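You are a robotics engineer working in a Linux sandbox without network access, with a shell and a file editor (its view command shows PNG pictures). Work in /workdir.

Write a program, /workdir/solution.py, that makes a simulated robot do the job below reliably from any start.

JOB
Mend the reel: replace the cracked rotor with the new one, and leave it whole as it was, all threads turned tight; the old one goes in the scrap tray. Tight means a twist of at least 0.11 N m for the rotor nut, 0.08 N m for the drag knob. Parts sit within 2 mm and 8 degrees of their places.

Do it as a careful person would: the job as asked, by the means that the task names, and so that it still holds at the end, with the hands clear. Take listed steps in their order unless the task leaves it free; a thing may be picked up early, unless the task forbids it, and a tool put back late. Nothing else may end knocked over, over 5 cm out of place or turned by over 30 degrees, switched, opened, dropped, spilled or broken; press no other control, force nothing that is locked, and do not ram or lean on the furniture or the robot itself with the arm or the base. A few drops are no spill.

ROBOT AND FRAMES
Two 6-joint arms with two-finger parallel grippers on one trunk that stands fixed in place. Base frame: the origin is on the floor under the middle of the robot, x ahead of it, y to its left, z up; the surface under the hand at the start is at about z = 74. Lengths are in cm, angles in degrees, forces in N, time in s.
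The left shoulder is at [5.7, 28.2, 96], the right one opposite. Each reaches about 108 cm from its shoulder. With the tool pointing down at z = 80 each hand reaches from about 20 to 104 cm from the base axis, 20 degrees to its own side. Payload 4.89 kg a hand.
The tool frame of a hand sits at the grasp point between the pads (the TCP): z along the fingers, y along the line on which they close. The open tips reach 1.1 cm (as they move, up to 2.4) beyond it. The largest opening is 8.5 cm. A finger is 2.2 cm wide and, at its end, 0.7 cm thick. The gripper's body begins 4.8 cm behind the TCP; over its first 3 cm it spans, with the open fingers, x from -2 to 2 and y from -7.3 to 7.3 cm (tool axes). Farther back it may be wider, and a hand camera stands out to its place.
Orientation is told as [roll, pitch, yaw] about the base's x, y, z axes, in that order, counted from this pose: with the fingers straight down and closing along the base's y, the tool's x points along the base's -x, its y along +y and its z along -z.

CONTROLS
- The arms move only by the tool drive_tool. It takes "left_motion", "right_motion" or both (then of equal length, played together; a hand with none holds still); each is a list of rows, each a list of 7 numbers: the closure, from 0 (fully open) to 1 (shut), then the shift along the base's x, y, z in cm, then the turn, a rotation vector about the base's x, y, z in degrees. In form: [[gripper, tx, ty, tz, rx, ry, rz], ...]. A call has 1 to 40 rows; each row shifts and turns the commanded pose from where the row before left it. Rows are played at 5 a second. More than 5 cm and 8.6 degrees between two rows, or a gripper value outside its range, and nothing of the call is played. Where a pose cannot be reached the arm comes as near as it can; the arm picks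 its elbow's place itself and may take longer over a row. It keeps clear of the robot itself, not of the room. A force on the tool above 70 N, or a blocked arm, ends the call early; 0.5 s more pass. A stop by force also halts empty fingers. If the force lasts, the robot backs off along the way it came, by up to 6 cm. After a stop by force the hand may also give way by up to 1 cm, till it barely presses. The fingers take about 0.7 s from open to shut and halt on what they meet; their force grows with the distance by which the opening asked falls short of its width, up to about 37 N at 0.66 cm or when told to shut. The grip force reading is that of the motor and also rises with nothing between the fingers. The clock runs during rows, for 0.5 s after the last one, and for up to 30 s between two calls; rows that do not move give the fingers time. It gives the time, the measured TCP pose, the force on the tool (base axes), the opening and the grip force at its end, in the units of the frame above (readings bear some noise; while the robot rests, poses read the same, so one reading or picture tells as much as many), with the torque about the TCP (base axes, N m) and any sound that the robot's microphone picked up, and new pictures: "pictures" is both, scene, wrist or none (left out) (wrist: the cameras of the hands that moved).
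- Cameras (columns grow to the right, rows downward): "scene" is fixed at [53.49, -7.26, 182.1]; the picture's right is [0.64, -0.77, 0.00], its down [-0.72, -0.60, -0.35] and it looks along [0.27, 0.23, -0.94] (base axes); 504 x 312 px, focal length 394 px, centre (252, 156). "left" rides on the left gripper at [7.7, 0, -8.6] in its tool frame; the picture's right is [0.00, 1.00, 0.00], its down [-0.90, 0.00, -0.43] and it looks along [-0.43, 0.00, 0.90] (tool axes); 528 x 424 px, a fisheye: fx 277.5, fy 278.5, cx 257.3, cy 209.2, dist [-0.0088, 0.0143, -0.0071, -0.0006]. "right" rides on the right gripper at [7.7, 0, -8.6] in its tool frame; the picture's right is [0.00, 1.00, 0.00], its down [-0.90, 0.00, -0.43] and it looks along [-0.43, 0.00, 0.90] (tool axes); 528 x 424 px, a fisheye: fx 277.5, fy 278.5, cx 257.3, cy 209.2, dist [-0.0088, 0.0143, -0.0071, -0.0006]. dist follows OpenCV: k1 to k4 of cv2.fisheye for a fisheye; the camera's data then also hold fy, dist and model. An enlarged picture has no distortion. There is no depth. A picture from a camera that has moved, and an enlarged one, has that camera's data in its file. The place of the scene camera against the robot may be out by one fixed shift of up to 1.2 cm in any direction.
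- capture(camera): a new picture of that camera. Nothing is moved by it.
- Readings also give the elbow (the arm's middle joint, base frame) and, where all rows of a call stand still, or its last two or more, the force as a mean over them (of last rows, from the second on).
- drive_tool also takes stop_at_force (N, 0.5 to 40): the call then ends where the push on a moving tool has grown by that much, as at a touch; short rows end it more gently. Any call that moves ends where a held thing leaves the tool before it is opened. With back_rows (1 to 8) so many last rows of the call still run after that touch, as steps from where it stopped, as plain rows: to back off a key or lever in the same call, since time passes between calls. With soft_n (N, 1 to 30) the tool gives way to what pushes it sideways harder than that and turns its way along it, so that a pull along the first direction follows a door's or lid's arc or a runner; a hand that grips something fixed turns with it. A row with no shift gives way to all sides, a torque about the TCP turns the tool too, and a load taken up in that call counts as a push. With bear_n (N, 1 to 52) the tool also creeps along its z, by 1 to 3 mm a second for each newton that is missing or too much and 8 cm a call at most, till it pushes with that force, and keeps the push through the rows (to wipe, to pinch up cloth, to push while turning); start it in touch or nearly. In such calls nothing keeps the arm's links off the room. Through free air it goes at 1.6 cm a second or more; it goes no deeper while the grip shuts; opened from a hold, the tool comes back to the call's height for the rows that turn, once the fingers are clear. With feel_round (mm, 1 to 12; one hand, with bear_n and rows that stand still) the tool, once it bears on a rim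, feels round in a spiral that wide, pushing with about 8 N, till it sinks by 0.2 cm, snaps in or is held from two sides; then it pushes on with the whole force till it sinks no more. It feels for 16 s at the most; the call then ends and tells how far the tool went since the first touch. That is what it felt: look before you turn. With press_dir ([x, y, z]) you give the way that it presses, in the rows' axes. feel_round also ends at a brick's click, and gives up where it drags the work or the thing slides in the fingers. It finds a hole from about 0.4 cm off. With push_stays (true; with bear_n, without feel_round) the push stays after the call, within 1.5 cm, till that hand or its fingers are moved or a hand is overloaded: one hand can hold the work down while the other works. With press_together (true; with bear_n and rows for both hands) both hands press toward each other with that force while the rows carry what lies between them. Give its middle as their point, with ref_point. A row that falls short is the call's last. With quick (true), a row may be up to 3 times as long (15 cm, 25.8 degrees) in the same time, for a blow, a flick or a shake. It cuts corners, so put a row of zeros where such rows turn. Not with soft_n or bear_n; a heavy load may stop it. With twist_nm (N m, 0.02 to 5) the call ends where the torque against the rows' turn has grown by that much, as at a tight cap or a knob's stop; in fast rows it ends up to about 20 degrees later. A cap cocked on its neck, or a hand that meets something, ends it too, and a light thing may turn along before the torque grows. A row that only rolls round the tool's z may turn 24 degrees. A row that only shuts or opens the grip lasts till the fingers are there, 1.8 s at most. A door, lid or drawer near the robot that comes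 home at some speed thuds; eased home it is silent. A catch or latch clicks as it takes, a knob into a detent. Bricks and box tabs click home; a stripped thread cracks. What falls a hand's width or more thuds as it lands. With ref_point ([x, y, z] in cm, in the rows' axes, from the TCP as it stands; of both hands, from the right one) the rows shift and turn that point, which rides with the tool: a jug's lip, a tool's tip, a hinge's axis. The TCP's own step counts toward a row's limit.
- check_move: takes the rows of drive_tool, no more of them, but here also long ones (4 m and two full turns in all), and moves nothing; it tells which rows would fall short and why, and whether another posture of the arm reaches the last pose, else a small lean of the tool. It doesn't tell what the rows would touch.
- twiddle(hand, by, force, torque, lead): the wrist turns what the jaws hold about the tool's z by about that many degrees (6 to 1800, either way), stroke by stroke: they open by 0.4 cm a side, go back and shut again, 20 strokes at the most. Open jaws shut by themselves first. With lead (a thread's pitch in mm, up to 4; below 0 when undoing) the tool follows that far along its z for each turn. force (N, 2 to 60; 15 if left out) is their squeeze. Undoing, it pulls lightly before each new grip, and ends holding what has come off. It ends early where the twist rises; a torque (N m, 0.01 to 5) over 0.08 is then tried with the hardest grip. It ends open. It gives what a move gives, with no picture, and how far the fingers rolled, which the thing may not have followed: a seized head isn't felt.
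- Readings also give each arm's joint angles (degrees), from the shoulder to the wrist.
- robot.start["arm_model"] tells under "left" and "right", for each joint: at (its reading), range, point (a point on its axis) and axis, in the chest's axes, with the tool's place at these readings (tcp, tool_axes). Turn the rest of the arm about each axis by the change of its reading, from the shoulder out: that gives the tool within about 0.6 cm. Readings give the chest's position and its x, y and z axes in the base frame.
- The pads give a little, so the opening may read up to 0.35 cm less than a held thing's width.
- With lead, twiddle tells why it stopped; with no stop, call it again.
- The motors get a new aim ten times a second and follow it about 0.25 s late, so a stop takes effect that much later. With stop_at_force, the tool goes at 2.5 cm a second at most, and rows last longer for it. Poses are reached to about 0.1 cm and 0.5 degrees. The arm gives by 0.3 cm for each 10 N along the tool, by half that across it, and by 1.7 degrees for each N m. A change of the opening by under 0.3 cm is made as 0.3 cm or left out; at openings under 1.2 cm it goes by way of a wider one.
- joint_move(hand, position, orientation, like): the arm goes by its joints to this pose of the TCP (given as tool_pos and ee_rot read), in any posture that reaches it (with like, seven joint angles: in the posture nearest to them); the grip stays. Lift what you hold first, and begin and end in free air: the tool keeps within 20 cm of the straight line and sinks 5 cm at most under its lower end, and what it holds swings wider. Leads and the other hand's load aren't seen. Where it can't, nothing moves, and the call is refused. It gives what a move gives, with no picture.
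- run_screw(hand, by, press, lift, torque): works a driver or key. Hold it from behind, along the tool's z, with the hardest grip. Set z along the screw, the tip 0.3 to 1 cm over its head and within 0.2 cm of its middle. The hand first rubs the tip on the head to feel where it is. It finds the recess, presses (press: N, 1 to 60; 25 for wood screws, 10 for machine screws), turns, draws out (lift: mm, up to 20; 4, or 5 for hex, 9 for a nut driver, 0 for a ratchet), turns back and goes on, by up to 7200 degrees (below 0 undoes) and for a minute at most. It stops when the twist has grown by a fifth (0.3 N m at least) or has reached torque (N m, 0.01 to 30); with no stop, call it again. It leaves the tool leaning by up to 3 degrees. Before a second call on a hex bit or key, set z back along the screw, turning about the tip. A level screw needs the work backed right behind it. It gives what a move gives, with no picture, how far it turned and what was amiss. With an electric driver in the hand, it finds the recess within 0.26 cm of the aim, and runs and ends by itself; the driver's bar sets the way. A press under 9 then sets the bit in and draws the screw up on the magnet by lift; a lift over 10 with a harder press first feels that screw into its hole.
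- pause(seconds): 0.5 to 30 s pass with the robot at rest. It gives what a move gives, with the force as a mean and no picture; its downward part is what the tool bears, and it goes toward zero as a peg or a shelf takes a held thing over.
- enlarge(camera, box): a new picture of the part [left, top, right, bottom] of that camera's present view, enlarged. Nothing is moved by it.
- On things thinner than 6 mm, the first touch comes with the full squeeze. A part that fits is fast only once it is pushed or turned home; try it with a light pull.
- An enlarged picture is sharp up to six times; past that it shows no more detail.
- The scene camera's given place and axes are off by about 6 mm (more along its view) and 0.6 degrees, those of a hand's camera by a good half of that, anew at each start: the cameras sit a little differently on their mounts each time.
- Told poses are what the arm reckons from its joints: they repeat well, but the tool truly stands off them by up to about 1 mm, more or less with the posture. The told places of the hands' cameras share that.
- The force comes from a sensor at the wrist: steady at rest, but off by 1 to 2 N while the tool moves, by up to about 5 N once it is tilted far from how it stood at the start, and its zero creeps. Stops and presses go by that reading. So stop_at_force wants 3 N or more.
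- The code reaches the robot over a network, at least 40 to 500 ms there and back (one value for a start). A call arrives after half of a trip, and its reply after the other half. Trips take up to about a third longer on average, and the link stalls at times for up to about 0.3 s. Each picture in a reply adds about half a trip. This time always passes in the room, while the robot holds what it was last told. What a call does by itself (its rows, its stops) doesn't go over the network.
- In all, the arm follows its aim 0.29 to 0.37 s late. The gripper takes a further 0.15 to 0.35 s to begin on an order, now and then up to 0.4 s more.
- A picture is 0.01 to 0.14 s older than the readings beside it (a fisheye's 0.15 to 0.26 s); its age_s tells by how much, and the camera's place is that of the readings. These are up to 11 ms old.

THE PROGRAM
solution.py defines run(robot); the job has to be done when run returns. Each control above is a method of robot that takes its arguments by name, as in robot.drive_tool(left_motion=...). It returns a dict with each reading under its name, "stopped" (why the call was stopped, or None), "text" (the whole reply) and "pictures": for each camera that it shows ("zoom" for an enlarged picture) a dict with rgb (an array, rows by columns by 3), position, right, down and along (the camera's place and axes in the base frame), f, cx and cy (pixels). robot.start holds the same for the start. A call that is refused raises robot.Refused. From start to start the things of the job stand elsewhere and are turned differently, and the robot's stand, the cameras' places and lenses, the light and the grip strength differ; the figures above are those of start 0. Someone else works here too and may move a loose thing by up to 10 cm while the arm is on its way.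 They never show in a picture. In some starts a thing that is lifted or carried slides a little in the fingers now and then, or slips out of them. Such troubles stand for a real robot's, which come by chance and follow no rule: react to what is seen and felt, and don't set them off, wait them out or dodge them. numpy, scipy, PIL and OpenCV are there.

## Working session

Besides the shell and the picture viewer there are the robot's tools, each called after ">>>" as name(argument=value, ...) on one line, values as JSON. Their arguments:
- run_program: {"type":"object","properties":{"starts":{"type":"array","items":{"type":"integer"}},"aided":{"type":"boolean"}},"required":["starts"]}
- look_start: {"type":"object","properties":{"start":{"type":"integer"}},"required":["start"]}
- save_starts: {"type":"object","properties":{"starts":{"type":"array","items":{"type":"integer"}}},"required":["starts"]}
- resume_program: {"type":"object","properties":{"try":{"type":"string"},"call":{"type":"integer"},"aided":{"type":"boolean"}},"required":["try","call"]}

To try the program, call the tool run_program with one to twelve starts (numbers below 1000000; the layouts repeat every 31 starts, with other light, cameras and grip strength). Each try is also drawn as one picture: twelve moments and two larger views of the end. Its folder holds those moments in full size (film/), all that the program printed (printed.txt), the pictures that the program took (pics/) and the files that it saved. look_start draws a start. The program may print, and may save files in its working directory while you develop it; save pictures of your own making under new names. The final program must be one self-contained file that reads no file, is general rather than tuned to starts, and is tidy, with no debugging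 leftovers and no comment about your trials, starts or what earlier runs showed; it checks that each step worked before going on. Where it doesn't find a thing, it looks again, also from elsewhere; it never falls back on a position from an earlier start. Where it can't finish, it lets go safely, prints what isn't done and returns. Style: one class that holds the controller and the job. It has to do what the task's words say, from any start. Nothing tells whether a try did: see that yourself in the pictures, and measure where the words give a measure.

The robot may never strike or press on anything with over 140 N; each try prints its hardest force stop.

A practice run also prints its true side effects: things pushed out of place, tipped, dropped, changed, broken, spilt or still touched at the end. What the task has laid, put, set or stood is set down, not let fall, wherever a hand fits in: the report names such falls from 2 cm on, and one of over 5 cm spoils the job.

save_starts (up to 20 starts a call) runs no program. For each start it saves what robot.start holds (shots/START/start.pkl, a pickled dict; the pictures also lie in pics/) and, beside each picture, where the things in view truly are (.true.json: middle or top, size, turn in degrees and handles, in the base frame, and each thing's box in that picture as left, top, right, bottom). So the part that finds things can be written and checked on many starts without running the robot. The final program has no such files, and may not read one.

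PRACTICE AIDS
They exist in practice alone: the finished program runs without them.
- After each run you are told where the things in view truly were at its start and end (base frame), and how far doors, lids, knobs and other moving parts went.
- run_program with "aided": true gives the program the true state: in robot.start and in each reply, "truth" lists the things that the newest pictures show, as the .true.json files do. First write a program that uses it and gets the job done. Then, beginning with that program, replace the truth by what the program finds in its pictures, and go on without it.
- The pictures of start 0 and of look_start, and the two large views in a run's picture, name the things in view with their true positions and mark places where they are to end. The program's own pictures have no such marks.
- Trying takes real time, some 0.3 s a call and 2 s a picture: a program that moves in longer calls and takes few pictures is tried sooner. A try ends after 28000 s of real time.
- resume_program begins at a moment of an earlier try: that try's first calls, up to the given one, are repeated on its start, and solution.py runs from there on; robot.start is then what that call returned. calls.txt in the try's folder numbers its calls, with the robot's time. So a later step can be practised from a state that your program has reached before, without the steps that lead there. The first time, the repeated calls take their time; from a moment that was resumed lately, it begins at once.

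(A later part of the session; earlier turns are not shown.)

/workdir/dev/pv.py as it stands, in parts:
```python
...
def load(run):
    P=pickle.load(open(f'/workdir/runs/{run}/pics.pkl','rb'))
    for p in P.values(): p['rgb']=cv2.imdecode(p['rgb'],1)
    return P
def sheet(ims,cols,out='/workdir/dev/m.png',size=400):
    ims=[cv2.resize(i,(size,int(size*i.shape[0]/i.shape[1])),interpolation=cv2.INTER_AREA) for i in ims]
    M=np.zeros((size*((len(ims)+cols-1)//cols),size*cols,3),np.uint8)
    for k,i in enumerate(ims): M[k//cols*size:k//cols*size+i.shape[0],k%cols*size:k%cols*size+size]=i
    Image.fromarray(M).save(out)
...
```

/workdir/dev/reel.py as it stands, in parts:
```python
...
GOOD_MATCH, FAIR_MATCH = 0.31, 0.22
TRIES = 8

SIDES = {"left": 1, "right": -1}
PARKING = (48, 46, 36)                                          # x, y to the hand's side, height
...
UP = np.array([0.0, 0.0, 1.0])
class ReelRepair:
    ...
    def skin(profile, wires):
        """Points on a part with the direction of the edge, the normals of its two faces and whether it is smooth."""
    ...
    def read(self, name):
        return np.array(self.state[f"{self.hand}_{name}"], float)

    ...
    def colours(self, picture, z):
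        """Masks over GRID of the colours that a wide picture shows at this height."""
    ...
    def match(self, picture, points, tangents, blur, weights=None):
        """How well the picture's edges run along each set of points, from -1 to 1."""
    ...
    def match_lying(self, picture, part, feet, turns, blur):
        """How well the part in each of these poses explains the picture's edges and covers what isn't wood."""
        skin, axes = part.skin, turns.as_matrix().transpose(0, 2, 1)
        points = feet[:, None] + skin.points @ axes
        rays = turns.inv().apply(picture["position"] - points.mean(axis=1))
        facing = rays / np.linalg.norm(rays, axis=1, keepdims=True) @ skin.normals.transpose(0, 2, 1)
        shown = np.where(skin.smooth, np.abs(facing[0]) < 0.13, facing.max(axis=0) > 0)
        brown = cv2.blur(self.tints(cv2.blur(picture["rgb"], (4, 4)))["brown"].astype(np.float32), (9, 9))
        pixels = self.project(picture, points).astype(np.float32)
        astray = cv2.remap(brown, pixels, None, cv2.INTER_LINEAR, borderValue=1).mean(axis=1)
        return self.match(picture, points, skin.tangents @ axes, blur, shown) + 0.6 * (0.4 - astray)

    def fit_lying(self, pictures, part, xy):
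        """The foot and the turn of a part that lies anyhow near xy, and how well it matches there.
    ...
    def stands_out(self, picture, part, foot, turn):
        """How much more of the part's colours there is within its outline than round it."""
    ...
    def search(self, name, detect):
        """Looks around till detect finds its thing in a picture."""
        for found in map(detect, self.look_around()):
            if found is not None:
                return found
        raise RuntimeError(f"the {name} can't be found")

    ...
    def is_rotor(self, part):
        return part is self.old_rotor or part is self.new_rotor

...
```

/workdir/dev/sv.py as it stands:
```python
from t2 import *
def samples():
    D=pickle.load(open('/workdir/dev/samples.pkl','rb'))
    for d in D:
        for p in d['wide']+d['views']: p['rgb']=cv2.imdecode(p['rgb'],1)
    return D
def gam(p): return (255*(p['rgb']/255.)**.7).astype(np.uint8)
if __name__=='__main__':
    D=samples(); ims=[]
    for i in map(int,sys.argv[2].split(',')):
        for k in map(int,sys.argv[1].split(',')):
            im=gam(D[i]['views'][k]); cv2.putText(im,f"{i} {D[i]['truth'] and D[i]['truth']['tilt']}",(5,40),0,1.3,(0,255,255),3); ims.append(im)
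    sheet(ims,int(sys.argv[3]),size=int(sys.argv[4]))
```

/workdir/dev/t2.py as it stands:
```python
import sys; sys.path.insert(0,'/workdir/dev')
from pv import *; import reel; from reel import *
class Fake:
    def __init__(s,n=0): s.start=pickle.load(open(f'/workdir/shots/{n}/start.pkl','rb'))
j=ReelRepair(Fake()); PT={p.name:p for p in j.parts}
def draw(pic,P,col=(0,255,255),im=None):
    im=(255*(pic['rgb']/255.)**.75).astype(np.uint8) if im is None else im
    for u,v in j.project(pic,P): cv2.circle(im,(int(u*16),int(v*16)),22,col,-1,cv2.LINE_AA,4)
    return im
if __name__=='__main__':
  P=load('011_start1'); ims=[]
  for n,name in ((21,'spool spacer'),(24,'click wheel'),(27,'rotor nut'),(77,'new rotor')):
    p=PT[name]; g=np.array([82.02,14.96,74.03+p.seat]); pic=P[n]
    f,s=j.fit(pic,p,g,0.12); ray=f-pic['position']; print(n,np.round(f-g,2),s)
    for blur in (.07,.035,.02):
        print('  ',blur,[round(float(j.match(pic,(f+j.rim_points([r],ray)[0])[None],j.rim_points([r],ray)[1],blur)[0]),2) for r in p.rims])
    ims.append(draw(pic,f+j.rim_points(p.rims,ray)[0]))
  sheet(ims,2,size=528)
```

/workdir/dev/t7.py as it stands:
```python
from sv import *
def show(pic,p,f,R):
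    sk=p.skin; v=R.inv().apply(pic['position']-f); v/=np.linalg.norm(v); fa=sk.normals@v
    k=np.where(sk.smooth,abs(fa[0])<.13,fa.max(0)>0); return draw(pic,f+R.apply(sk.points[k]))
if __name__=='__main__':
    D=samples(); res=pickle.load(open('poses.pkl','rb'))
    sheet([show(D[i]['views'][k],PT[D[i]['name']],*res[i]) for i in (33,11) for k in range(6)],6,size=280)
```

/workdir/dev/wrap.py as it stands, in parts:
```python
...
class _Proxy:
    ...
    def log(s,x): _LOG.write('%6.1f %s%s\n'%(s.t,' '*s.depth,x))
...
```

```bash
cd /workdir/dev; for r in 1 3 8 10 12 16; do echo "$r: $(grep -c 'out of reach' /workdir/runs/017_start$r/log.txt) $(grep 'out of reach' /workdir/runs/017_start$r/log.txt | awk '{print $1}' | tr '\n' ' ') | $(grep TUMBLED /workdir/runs/017_start$r/log.txt | awk '{print $1}' | tr '\n' ' ')"; done; cat > ex.sh <<'E'
#!/bin/bash
# ex.sh run t0 t1 : the gist of recoveries
awk -v a=$2 -v b=$3 '$1>=a && $1<=b' /workdir/runs/$1/log.txt | grep -E "TUMBLED|RESULT|< fit_lying|< examine|< take_leaning|< set_down_leaning|upside_down|Error" | sed -E -e 's/\(\(pic,pic,pic\),[a-z ]+,/(/' -e 's/cpu[0-9.]+//' -e 's/, /,/g' -e 's/ +/ /g' -e 's/,(belt|hang)=[^a-z]*([,}])/\2/g' -e 's/ at[0-9.]+$//' -e 's/TRUE/T/' | cut -c1-${W:-180} | head -${N:-50}
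E
chmod +x ex.sh; ./ex.sh 017_start1 0 520
```

```text
1: 0  | 119.0 270.6 564.8 606.5 740.0 786.7 824.5 
3: 0  | 140.3 187.2 541.9 641.7 763.5 799.8 858.1 
8: 0  | 131.0 231.2 517.2 561.9 764.4 814.2 863.0 
10: 3 367.6 372.4 380.1  | 130.8 176.0 367.6 487.5 606.3 654.5 775.6 
12: 0  | 125.7 170.0 462.0 559.6 678.6 725.9 879.9 
16: 2 463.2 464.8  | 121.9 215.9 507.3 549.0 663.0 708.4 887.7 
 119.0 TUMBLED drag knob
 133.3 < fit_lying ([64.75,15.25]) -> ([65.77,14.07,76.08],tilt98,0.36) 
 133.3 < examine -> ([65.77,14.07,76.08],[122.32,98.1,118.97]) T [65.2,15.0,75.2] tilt0 yaw-146.0
 162.6 < take_leaning -> True {cost=1.12,pose=[64.47,16.12,76.59,-0.0,53.1,122.32],width=3.80,pitch=-45.00,height=76.38,slant=-45,offset=[-0.6,0.0,-1.81]}
 179.0 < set_down_leaning -> True 
 189.0 < fit_lying ([56.75,15.25]) -> ([56.89,15.55,76.2],tilt143,0.40) 
 189.0 < examine -> ([56.89,15.55,76.2],[-109.39,143.14,98.37]) T [56.5,14.9,75.2] tilt143 yaw156.0
 214.4 < take_leaning -> True {cost=2.33,pose=[56.27,13.78,76.46,0.0,53.14,-109.39],width=3.80,pitch=-45.00,height=77.19,slant=-90,offset=[-0.3,0.0,-1.66]}
 232.3 < set_down_leaning -> True 
 242.3 < fit_lying ([61.0,6.5]) -> ([61.35,6.37,74.08],tilt1,0.37) 
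 242.3 < examine -> ([61.35,6.35,74.04],[168.5,0.0,0.0]) T [61.2,6.3,75.2] tilt0 yaw-9.0
 242.3 RESULT drag knob: ok 123s tilt 0 at [61.2,6.3,75.2]
 270.6 TUMBLED spool
 285.3 < fit_lying ([63.75,17.25]) -> ([65.59,18.16,76.88],tilt91,0.39) 
 285.3 < examine -> ([65.59,18.16,76.88],[-151.75,91.07,7.66]) T [62.9,16.7,76.8] tilt90 yaw-62.0
 318.9 < take_leaning -> True {cost=0.91,pose=[63.62,17.1,77.53,0.0,-46.07,28.25],width=5.30,pitch=45.00,height=76.27,slant=45,offset=[0.45,0.0,-1.43]}
 335.9 < set_down_leaning -> True 
 346.0 < fit_lying ([53.5,13.0]) -> ([52.51,13.07,80.32],tilt179,0.39) 
 346.0 < examine -> ([52.51,13.07,80.32],[-52.52,178.82,-0.28]) T [52.5,13.1,77.1] tilt0 yaw-32.0
 389.2 < take_leaning -> True {cost=5.89,pose=[53.32,12.01,80.14,-0.0,43.82,-52.52],width=5.30,pitch=-45.00,height=78.12,slant=-135,offset=[-0.45,0.0,-1.43]}
 407.1 < set_down_leaning -> True 
 417.3 < fit_lying ([56.5,27.5]) -> ([56.55,29.87,76.69],tilt89,0.41) 
 417.3 < examine -> ([56.55,29.87,76.69],[-90.75,88.77,22.63]) T [56.4,26.7,76.8] tilt90 yaw179.0
 452.3 < take_leaning -> True {cost=0.89,pose=[56.52,27.66,77.43,0.0,43.77,-90.75],width=5.30,pitch=-45.00,height=76.27,slant=-45,offset=[-0.45,0.0,-1.43]}
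 470.3 < set_down_leaning -> True 
 480.3 < fit_lying ([55.75,15.25]) -> ([54.59,15.28,80.3],tilt179,0.39) 
 480.3 < examine -> ([54.59,15.28,80.3],[-71.81,179.09,-111.36]) T [54.5,15.2,77.1] tilt0 yaw-74.0
```

```bash
cd /workdir/dev; cat > mk2.py <<'E'
# collects the examine triples of runs into ex.pkl
import sys,re,pickle,os,numpy as np
out=pickle.load(open('ex.pkl','rb')) if os.path.exists('ex.pkl') else []
have={d['run'] for d in out}
for run in sys.argv[1:]:
    if run in have: continue
    P=pickle.load(open(f'/workdir/runs/{run}/pics.pkl','rb')); last=[]; wide=None; table=74
    for l in open(f'/workdir/runs/{run}/log.txt'):
        m=re.search(r'table ([\d.]+) axis',l)
        if m: table=float(m[1])
        m=re.search(r'(enlarge|capture).* pic(\d+)',l)
        if m and m[1]=='enlarge': last=(last+[int(m[2])])[-3:]
        if m and m[1]=='capture': wide=int(m[2])
        m=re.search(r'< fit_lying \(\(pic,pic,pic\),([a-z ]+),(\[.*?\])\)',l)
        if m:
            n={'new rotor':'rotor'}.get(m[1],m[1]); T=[P[k]['truth'][n] for k in last if n in P[k]['truth']]
            out.append(dict(run=run,t=float(l.split()[0]),name=m[1],xy=np.array(eval(m[2])),views=[P[k] for k in last],wide=P[wide],truth=T[-1] if T else None,table=table))
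pickle.dump(out,open('ex.pkl','wb')); print(len(out))
E
python3 mk2.py 017_start{1,3,8,10,12,16}
python3 - <<'E'
s=open('reel.py').read()
def rep(a,b,n=1):
    global s
    assert s.count(a)==n,(a,s.count(a)); s=s.replace(a,b)
rep('''"""How well the part in each of these poses explains the picture's edges and covers what isn't wood."""''','''"""How well the part in each of these poses explains the picture's edges and covers just what isn't wood."""''')
rep('''        return self.match(picture, points, skin.tangents @ axes, blur, shown) + 0.6 * (0.4 - astray)
''','''        ways = np.float32([(np.cos(angle), np.sin(angle)) for angle in np.radians(np.arange(0, 360, 22.5))])
        centres = pixels.mean(axis=1, keepdims=True)
        margin = (blur + 0.15) * picture["f"] / np.linalg.norm(feet[0] - picture["position"])
        beside = centres + (((pixels - centres) @ ways.T).max(axis=1) + margin)[..., None] * ways
        missed = 1 - cv2.remap(brown, beside.astype(np.float32), None, cv2.INTER_LINEAR, borderValue=1).mean(axis=1)
        return self.match(picture, points, skin.tangents @ axes, blur, shown) + 0.6 * (0.4 - astray) - MISSED * missed
''')
rep("TRIES = 8\n","TRIES = 8\nMISSED = 0.3\n")
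open('reel.py','w').write(s)
E
cat > t16.py <<'E'
from sv import *
from multiprocessing import Pool
import warnings; warnings.simplefilter('ignore'); cv2.setNumThreads(1)
def allsamples():
    X=pickle.load(open('/workdir/dev/ex.pkl','rb'))
    for d in X:
        for p in [d['wide']]+d['views']:
            if p['rgb'].ndim<3: p['rgb']=cv2.imdecode(p['rgb'],1)
    rng=np.random.default_rng(0)
    for i,d in enumerate(samples()):
        X.append(dict(run='old',t=i,name=d['name'],xy=np.array(d['truth']['centre'][:2])+rng.uniform(-1,1,2)*(.2+.2*PT[d['name']].radius),views=[d['views'][k] for k in (0,3,4)],wide=d['wide'][1],truth=d['truth'],table=74.))
    return X
def one(i):
    d=X[i]; p=PT[d['name']]; j.table=d['table']; j.colours(d['wide'],74); t=d['truth']
    f,R,s=j.fit_lying(d['views'],p,d['xy']); so=np.median([j.stands_out(v,p,f,R) for v in d['views']])
    c=f+R.apply(p.height/2*UP+(1.3*np.array([1,0,0]) if j.is_rotor(p) else 0)); tilt=np.degrees(np.arccos(R.apply(UP)[2]))
    return i,f,R,s,so,tilt,np.linalg.norm(c-t['centre']) if t else 99
X=allsamples()
if __name__=='__main__':
    for a in sys.argv[2:]: exec(a,reel.__dict__)
    idx=[i for i,d in enumerate(X) if any(k in d['name'] for k in sys.argv[1].split(','))]
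    with Pool(2) as pool: R=pool.map(one,idx)
    import collections; good=collections.defaultdict(list)
    for i,f,Rr,s,so,tilt,e in R:
        d=X[i]; t=d['truth']; tt=t['tilt'] if t else -1; dt=abs(tilt-tt)
        if PT[d['name']].bore: dt=min(dt,abs(180-tilt-tt))
        if dt>10 or e>.6: print(i,d['run'][4:],d['t'],d['name'][-5:],'fit %.0f true %d s%.2f so%.2f e%.2f'%(tilt,tt,s,so,e))
        else: good[d['name']].append((s,so,e,dt))
    for k,v in good.items(): v=np.array(v); print(k,len(v),'min score %.2f min so %.2f max e %.2f max dt %.0f'%(*v.min(0)[:2],*v.max(0)[2:]))
    pickle.dump({r[0]:r[1:3] for r in R},open('poses2.pkl','wb'))
E
export OMP_NUM_THREADS=1; time python3 t16.py knob,spool,wheel,nut,rotor
```

```text
94
4 start1 346.0 spool fit 179 true 0 s0.39 so0.88 e0.11
6 start1 480.3 spool fit 179 true 0 s0.39 so0.89 e0.12
8 start1 622.5 wheel fit 85 true 180 s0.17 so0.32 e34.08
15 start3 265.5 spool fit 98 true 90 s-0.07 so0.17 e21.19
16 start3 300.1 spool fit 97 true 90 s-0.07 so0.16 e22.62
19 start3 447.2 spool fit 180 true 0 s0.41 so0.87 e0.07
23 start3 780.7 r nut fit 4 true -1 s0.71 so0.82 e99.00
24 start3 882.1 rotor fit 98 true -1 s0.43 so0.37 e99.00
25 start3 925.5 rotor fit 98 true -1 s0.40 so0.34 e99.00
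26 start3 987.7 rotor fit 2 true -1 s0.39 so0.33 e99.00
30 start8 305.4 spool fit 179 true 0 s0.41 so0.89 e0.09
32 start8 442.8 spool fit 179 true 0 s0.42 so0.89 e0.09
33 start8 533.3 pacer fit 2 true -1 s0.82 so0.92 e99.00
34 start8 579.7 wheel fit 97 true -1 s0.11 so0.00 e99.00
35 start8 596.1 wheel fit 84 true 90 s-0.03 so0.00 e32.08
36 start8 611.4 wheel fit 89 true -1 s0.38 so0.51 e99.00
37 start8 661.9 wheel fit 2 true -1 s0.49 so0.82 e99.00
38 start8 780.5 r nut fit 3 true -1 s0.74 so0.84 e99.00
39 start8 830.4 rotor fit 2 true -1 s0.40 so0.30 e99.00
40 start8 878.9 rotor fit 0 true -1 s0.35 so0.32 e99.00
42 start10 190.9 spool fit 175 true 0 s0.34 so0.86 e0.30
45 start10 381.6 pacer fit 103 true 90 s-0.36 so0.00 e15.44
61 start12 243.8 spool fit 180 true 0 s0.40 so0.86 e0.07
63 start12 378.8 spool fit 179 true 0 s0.41 so0.87 e0.09
64 start12 490.5 pacer fit 94 true 90 s0.29 so0.00 e22.83
68 start12 740.8 rotor fit 87 true 66 s0.25 so0.11 e16.78
69 start12 770.1 rotor fit 95 true 66 s0.17 so-0.00 e47.10
70 start12 793.9 rotor fit 93 true 66 s-0.08 so0.01 e25.62
77 start16 286.7 spool fit 180 true 0 s0.40 so0.89 e0.14
81 start16 563.8 wheel fit 11 true 180 s0.52 so0.85 e0.40
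84 start16 777.9 rotor fit 12 true 66 s-0.03 so0.24 e3.24
87 start16 902.8 rotor fit 107 true 99 s0.22 so0.18 e36.30
99  5 wheel fit 18 true 180 s0.46 so0.89 e0.45
drag knob 18 min score 0.28 min so 0.57 max e 0.18 max dt 3
spool 24 min score 0.28 min so 0.54 max e 0.32 max dt 3
spool spacer 13 min score 0.31 min so 0.53 max e 0.23 max dt 9
click wheel 7 min score 0.25 min so 0.58 max e 0.31 max dt 5
rotor nut 9 min score 0.44 min so 0.77 max e 0.23 max dt 6
cracked rotor 12 min score 0.24 min so 0.30 max e 0.34 max dt 3
new rotor 21 min score 0.30 min so 0.34 max e 0.25 max dt 3
real	6m30.639s
user	10m30.787s
sys	1m50.693s
```

```bash
cd /workdir/dev; W=170 ./ex.sh 017_start16 700 1200; echo; W=170 ./ex.sh 017_start10 770 1100 | grep -v fit_lying
```

```text
 708.4 TUMBLED cracked rotor
 722.7 < fit_lying ([65.5,-7.75]) -> ([64.4,-5.67,76.84],tilt98,0.48) 
 722.7 < examine -> ([64.4,-5.67,76.84],[-53.22,97.53,164.37]) T [66.6,-8.1,77.4] tilt99 yaw-140.0
 751.0 < take_leaning -> True {cost=1.58,pose=[65.99,-7.43,77.33,16.14,-16.18,124.27],width=7.80,pitch=54.00,height=77.65,slant=81,offset=[-0.45,0.0,-0.77]}
 768.2 < set_down_leaning -> True 
 777.9 < fit_lying ([66.25,20.0]) -> ([67.95,19.5,80.42],tilt176,0.08) 
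 777.9 < examine -> None T [67.9,16.8,76.7] tilt66 yaw29.0
 795.9 < fit_lying ([67.5,18.0]) -> ([66.13,19.86,76.76],tilt70,0.41) 
 795.9 < examine -> ([66.13,19.86,76.76],[-47.62,70.34,-32.05]) T [67.9,16.8,76.7] tilt66 yaw29.0
 827.2 < take_leaning -> True {cost=0.88,pose=[68.85,16.69,78.49,35.1,35.02,-14.66],width=4.20,pitch=-27.00,height=78.58,slant=-27,offset=[-0.6,0.0,-1.76]}
 843.7 < set_down_leaning -> True 
 853.8 < fit_lying ([64.25,-10.0]) -> ([64.53,-9.88,74.12],tilt1,0.46) 
 853.8 < examine -> ([64.5,-9.86,74.07],[28.23,0.0,0.0]) T [65.6,-9.3,77.1] tilt0 yaw118.0
 853.8 RESULT cracked rotor: ok 145s tilt 0 at [65.6,-9.3,77.1]
 887.7 TUMBLED new rotor
 902.8 < fit_lying ([51.0,8.0]) -> ([50.85,3.96,76.84],tilt88,0.23) 
 902.8 < examine -> None T [84.8,22.8,77.4] tilt99 yaw-67.0
 922.7 < fit_lying ([84.0,23.25]) -> ([81.73,21.68,76.74],tilt96,0.38) 
 922.7 < examine -> ([81.73,21.68,76.74],[25.96,95.77,-165.17]) T [84.8,22.8,77.4] tilt99 yaw-67.0
 948.3 < take_leaning -> True {cost=5.16,pose=[84.61,22.87,77.18,14.83,5.77,25.96],width=7.80,pitch=0.00,height=77.44,slant=-90,offset=[-0.45,0.0,-0.77]}
 962.2 < set_down_leaning -> True 
 971.5 < fit_lying ([63.75,20.0]) -> ([64.12,17.24,76.79],tilt97,0.42) 
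 971.5 < examine -> ([64.12,17.24,76.79],[90.83,96.99,-179.61]) T [64.1,20.5,77.5] tilt99 yaw0.0
1000.4 < take_leaning -> False {cost=0.97,pose=[64.08,20.33,77.06,0.63,51.99,91.28],width=7.80,pitch=-45.00,height=77.11,slant=-45,offset=[0.15,0.0,-0.77]}
1013.1 < fit_lying ([63.25,17.0]) -> ([62.17,14.53,76.76],tilt98,0.39) 
1013.1 < examine -> ([62.17,14.53,76.76],[69.33,97.69,166.36]) T [63.0,17.6,77.4] tilt98 yaw-19.0
1043.1 < take_leaning -> False {cost=0.99,pose=[63.12,17.48,76.98,-21.73,50.86,54.01],width=7.80,pitch=-45.00,height=77.11,slant=-45,offset=[0.15,0.0,-0.77]}
1055.4 < fit_lying ([63.0,17.0]) -> ([62.11,14.51,76.76],tilt98,0.38) 
1055.4 < examine -> ([62.11,14.51,76.76],[68.35,97.93,166.24]) T [63.0,17.6,77.4] tilt98 yaw-19.0
1080.5 < take_leaning -> False {cost=0.99,pose=[63.11,17.45,76.97,-22.02,51.06,52.83],width=7.80,pitch=-45.00,height=77.11,slant=-45,offset=[0.15,0.0,-0.77]}
1092.9 < fit_lying ([63.75,19.0]) -> ([62.99,16.33,76.77],tilt98,0.39) 
1092.9 < examine -> ([62.99,16.33,76.77],[73.4,97.54,164.99]) T [63.6,19.5,77.4] tilt99 yaw-14.0
1123.2 < take_leaning -> False {cost=0.99,pose=[63.71,19.34,76.99,-23.73,50.34,56.72],width=7.80,pitch=-45.00,height=77.11,slant=-45,offset=[0.15,0.0,-0.77]}
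1135.7 < fit_lying ([64.0,18.75]) -> ([63.07,16.37,76.76],tilt97,0.40) 
1135.7 < examine -> ([63.07,16.37,76.76],[74.03,97.48,166.58]) T [63.7,19.5,77.4] tilt98 yaw-14.0
1165.0 < take_leaning -> False {cost=0.99,pose=[63.78,19.39,77.0,-21.32,50.71,59.01],width=7.80,pitch=-45.00,height=77.11,slant=-45,offset=[0.15,0.0,-0.77]}
1167.0 RESULT new rotor: cap 279s tilt 98 at [63.6,19.5,77.4]

 775.6 TUMBLED new rotor
 796.2 < examine -> ([65.98,23.73,76.62],[39.81,66.53,14.83]) T [68.4,26.2,76.6] tilt65 yaw136.0
 821.5 < take_leaning -> False {cost=0.67,pose=[68.15,25.31,78.48,-19.78,-46.07,-119.64],width=7.80,pitch=18.00,height=77.22,slant=18,offset=[-0.45,0.0,-0.77]}
 836.3 < examine -> ([65.91,23.78,76.52],[38.78,65.37,14.23]) T [68.4,26.2,76.6] tilt64 yaw135.0
 864.0 < take_leaning -> False {cost=0.66,pose=[68.4,25.84,77.8,18.48,45.17,58.14],width=7.80,pitch=-18.00,height=77.50,slant=-18,offset=[-0.45,0.0,-0.77]}
 878.4 < examine -> ([65.37,23.33,76.47],[38.21,65.53,14.31]) T [67.9,25.7,76.6] tilt64 yaw134.0
 905.4 < take_leaning -> False {cost=0.66,pose=[67.89,25.37,77.74,18.64,45.3,57.73],width=7.80,pitch=-18.00,height=77.50,slant=-18,offset=[-0.45,0.0,-0.77]}
 919.7 < examine -> ([64.67,22.73,76.48],[37.6,65.1,14.86]) T [67.2,25.1,76.6] tilt64 yaw135.0
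 946.7 < take_leaning -> False {cost=0.66,pose=[67.2,24.74,77.77,19.11,44.72,57.68],width=7.80,pitch=-18.00,height=77.50,slant=-18,offset=[-0.45,0.0,-0.77]}
 960.9 < examine -> ([64.01,22.31,76.55],[36.71,65.73,14.56]) T [66.6,24.7,76.6] tilt64 yaw134.0
 985.2 < take_leaning -> False {cost=0.66,pose=[66.23,23.76,78.45,-19.05,-45.4,-123.38],width=7.80,pitch=18.00,height=77.22,slant=18,offset=[-0.45,0.0,-0.77]}
 999.8 < examine -> ([64.53,22.42,76.59],[41.45,66.2,10.25]) T [66.9,24.9,76.6] tilt65 yaw136.0
1027.1 < take_leaning -> False {cost=0.67,pose=[66.94,24.59,77.82,13.81,47.02,55.82],width=7.80,pitch=-18.00,height=77.50,slant=-18,offset=[-0.45,0.0,-0.77]}
1041.4 < examine -> ([62.76,22.64,76.5],[20.76,65.93,31.77]) T [65.6,24.5,76.7] tilt66 yaw124.0
1069.1 < take_leaning -> True {cost=0.67,pose=[66.44,24.05,78.33,-19.69,45.46,0.21],width=4.20,pitch=-18.00,height=78.37,slant=-18,offset=[-0.45,0.0,-1.61]}
1085.4 < set_down_leaning -> True 
1085.4 RESULT new rotor: cap 310s tilt 66 at [65.6,24.5,76.7]
```

```bash
cd /workdir/dev; cat > t17.py <<'E'
from t16 import *
from t7 import show
res=pickle.load(open('poses2.pkl','rb')); ims=[]
for i in [i for i,d in enumerate(X) if (d['run'],d['t']) in (('017_start16',971.5),('017_start10',796.2))]:
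    d=X[i]
    for v in d['views']: ims.append(show(v,PT[d['name']],*res[i]))
sheet(ims,3,size=500)
E
python3 t17.py
```

```text
(no output)
```

View /workdir/dev/m.png

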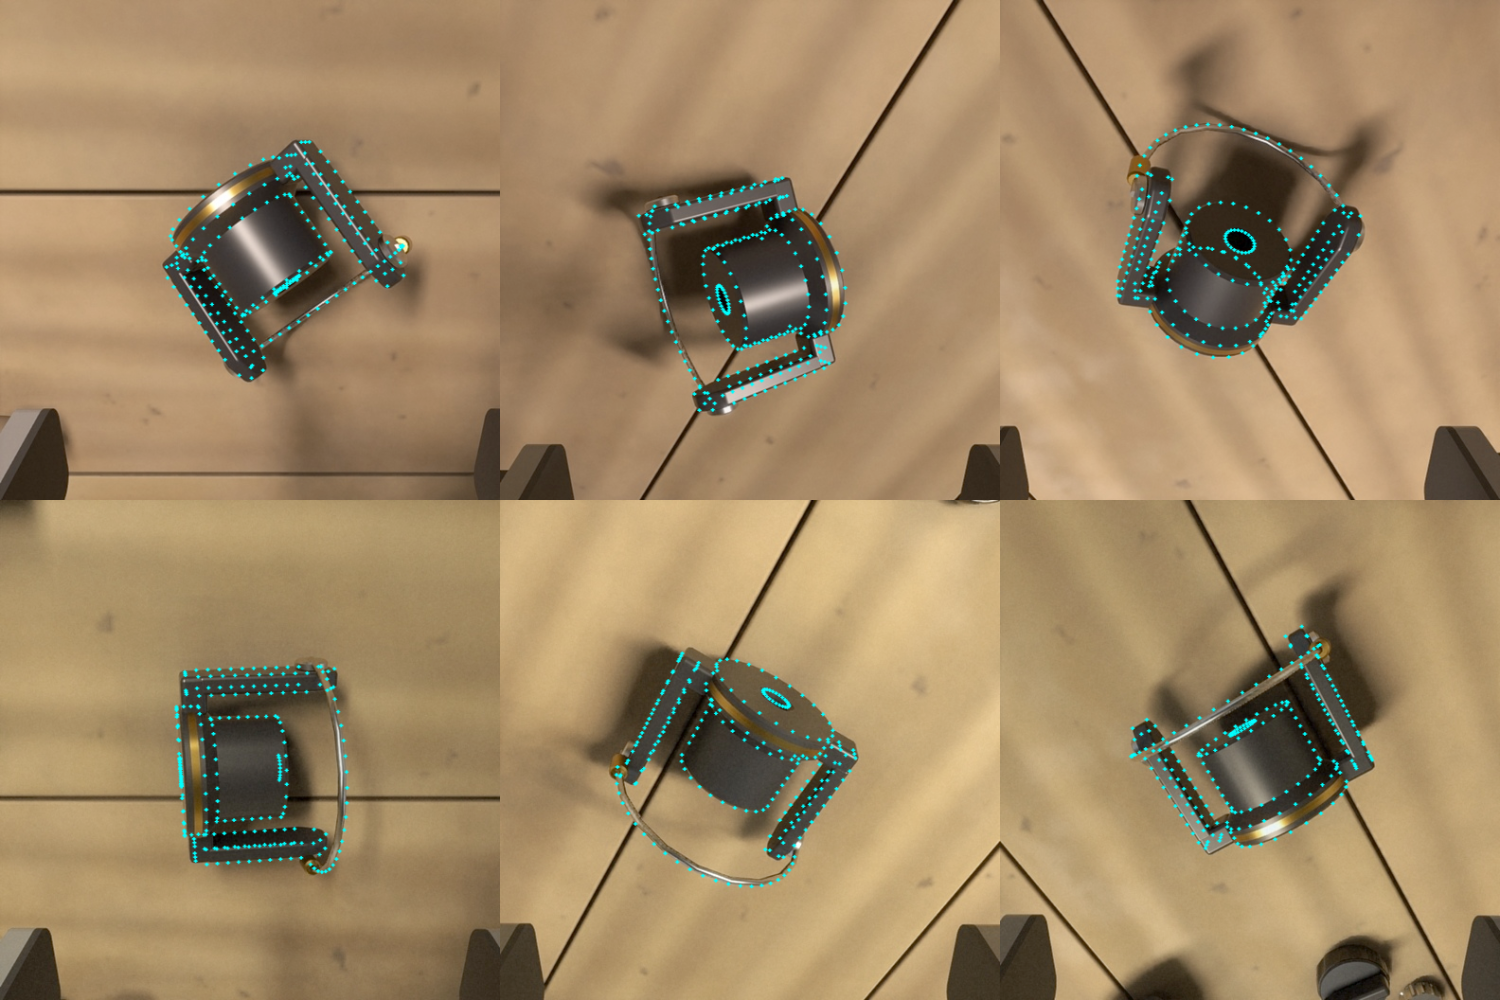

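```bash
cd /workdir/dev; ./ex.sh 017_start8 500 900 | cut -c1-150; ./ex.sh 017_start3 740 1000 | cut -c1-150; ls /workdir/runs/017_start8/film | tail -3
```

```text
 517.2 TUMBLED spool spacer
 533.3 < fit_lying ([74.25,11.75]) -> ([74.28,11.74,74.05],tilt3,0.83) 
 533.3 RESULT spool spacer: AttributeError("'types.SimpleNamespace' object has no attribute 'name'") 16s tilt 1 at [87.0,15.0,89.9]
 561.9 TUMBLED click wheel
 579.7 < fit_lying ([39.25,-6.25]) -> ([39.34,-7.85,75.24],tilt96,0.12) 
 579.7 < examine -> None T [87.0,15.0,89.0] tilt1 yaw-90.0
 596.1 < fit_lying ([39.0,45.0]) -> ([40.24,44.11,75.13],tilt84,-0.02) 
 596.1 < examine -> None T [57.5,17.3,75.2] tilt90 yaw-56.0
 611.4 < fit_lying ([57.75,17.5]) -> ([57.06,17.18,75.13],tilt89,0.38) 
 611.4 < examine -> ([57.06,17.18,75.13],[33.81,88.82,-6.53]) T [57.5,17.3,75.2] tilt90 yaw-56.0
 634.4 < take_leaning -> True {cost=1.42,pose=[58.65,18.24,76.68,0.0,34.82,33.81],width=2.30,pitch=-42.00,height=76.48,slant=-54,offset=[-0.3,0.0,-2.0
 650.6 < set_down_leaning -> True 
 661.9 < fit_lying ([59.25,18.25]) -> ([59.33,18.36,74.02],tilt1,0.48) 
 661.9 RESULT click wheel: AttributeError("'types.SimpleNamespace' object has no attribute 'name'") 100s tilt 90 at [57.5,17.3,75.2]
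 764.4 TUMBLED rotor nut
 780.5 < fit_lying ([55.5,12.5]) -> ([55.5,12.59,74.07],tilt3,0.76) 
 780.5 RESULT rotor nut: AttributeError("'types.SimpleNamespace' object has no attribute 'name'") 16s tilt 0 at [87.0,15.0,87.7]
 814.2 TUMBLED cracked rotor
 830.4 < fit_lying ([64.5,18.5]) -> ([64.88,18.7,74.04],tilt1,0.47) 
 830.4 < examine -> ([64.95,18.72,73.99],[33.26,0.0,0.0]) T [85.7,15.0,86.3] tilt0 yaw-90.0
 830.4 RESULT cracked rotor: ok 16s tilt 0 at [85.7,15.0,86.3]
 863.0 TUMBLED new rotor
 878.9 < fit_lying ([49.0,43.25]) -> ([48.69,43.04,74.03],tilt1,0.37) 
 878.9 < examine -> ([48.65,43.05,73.99],[-0.79,0.0,0.0]) T [70.5,26.2,77.1] tilt0 yaw-163.0
 878.9 RESULT new rotor: ok 16s tilt 0 at [70.5,26.2,77.1]
 763.5 TUMBLED rotor nut
 780.7 < fit_lying ([56.25,1.75]) -> ([56.15,1.97,74.13],tilt4,0.71) 
 780.7 RESULT rotor nut: AttributeError("'types.SimpleNamespace' object has no attribute 'name'") 17s tilt 0 at [82.0,-5.0,87.7]
 799.8 TUMBLED cracked rotor
 806.3 RESULT cracked rotor: ok 6s tilt 0 at [80.7,-5.0,86.3]
 858.1 TUMBLED new rotor
 882.1 < fit_lying ([61.0,13.0]) -> ([61.28,10.6,76.69],tilt98,0.43) 
 882.1 < examine -> ([61.28,10.6,76.69],[106.16,97.61,167.08]) T [85.1,26.4,77.1] tilt0 yaw82.0
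 909.8 < take_leaning -> False {cost=0.99,pose=[60.27,13.53,76.91,-20.6,50.97,91.63],width=7.80,pitch=-45.00,height=77.04,slant=-45,offset=[0.15,0.0,-
 925.5 < fit_lying ([61.25,13.25]) -> ([61.5,10.63,76.69],tilt98,0.41) 
 925.5 < examine -> ([61.5,10.63,76.69],[108.69,98.36,166.91]) T [85.1,26.4,77.1] tilt0 yaw82.0
 954.9 < take_leaning -> True {cost=1.00,pose=[60.42,13.21,77.16,17.89,-43.16,-81.83],width=7.80,pitch=54.00,height=76.69,slant=54,offset=[-0.45,0.0,-
 976.2 < set_down_leaning -> True 
 987.7 < fit_lying ([53.25,-24.25]) -> ([52.85,-24.22,74.05],tilt1,0.44) 
 987.7 < examine -> ([52.91,-24.22,74.0],[89.51,0.0,0.0]) T [85.1,26.4,77.1] tilt0 yaw82.0
 987.7 RESULT new rotor: ok 130s tilt 0 at [85.1,26.4,77.1]
09_555s.png
10_769s.png
11_879s.png
```

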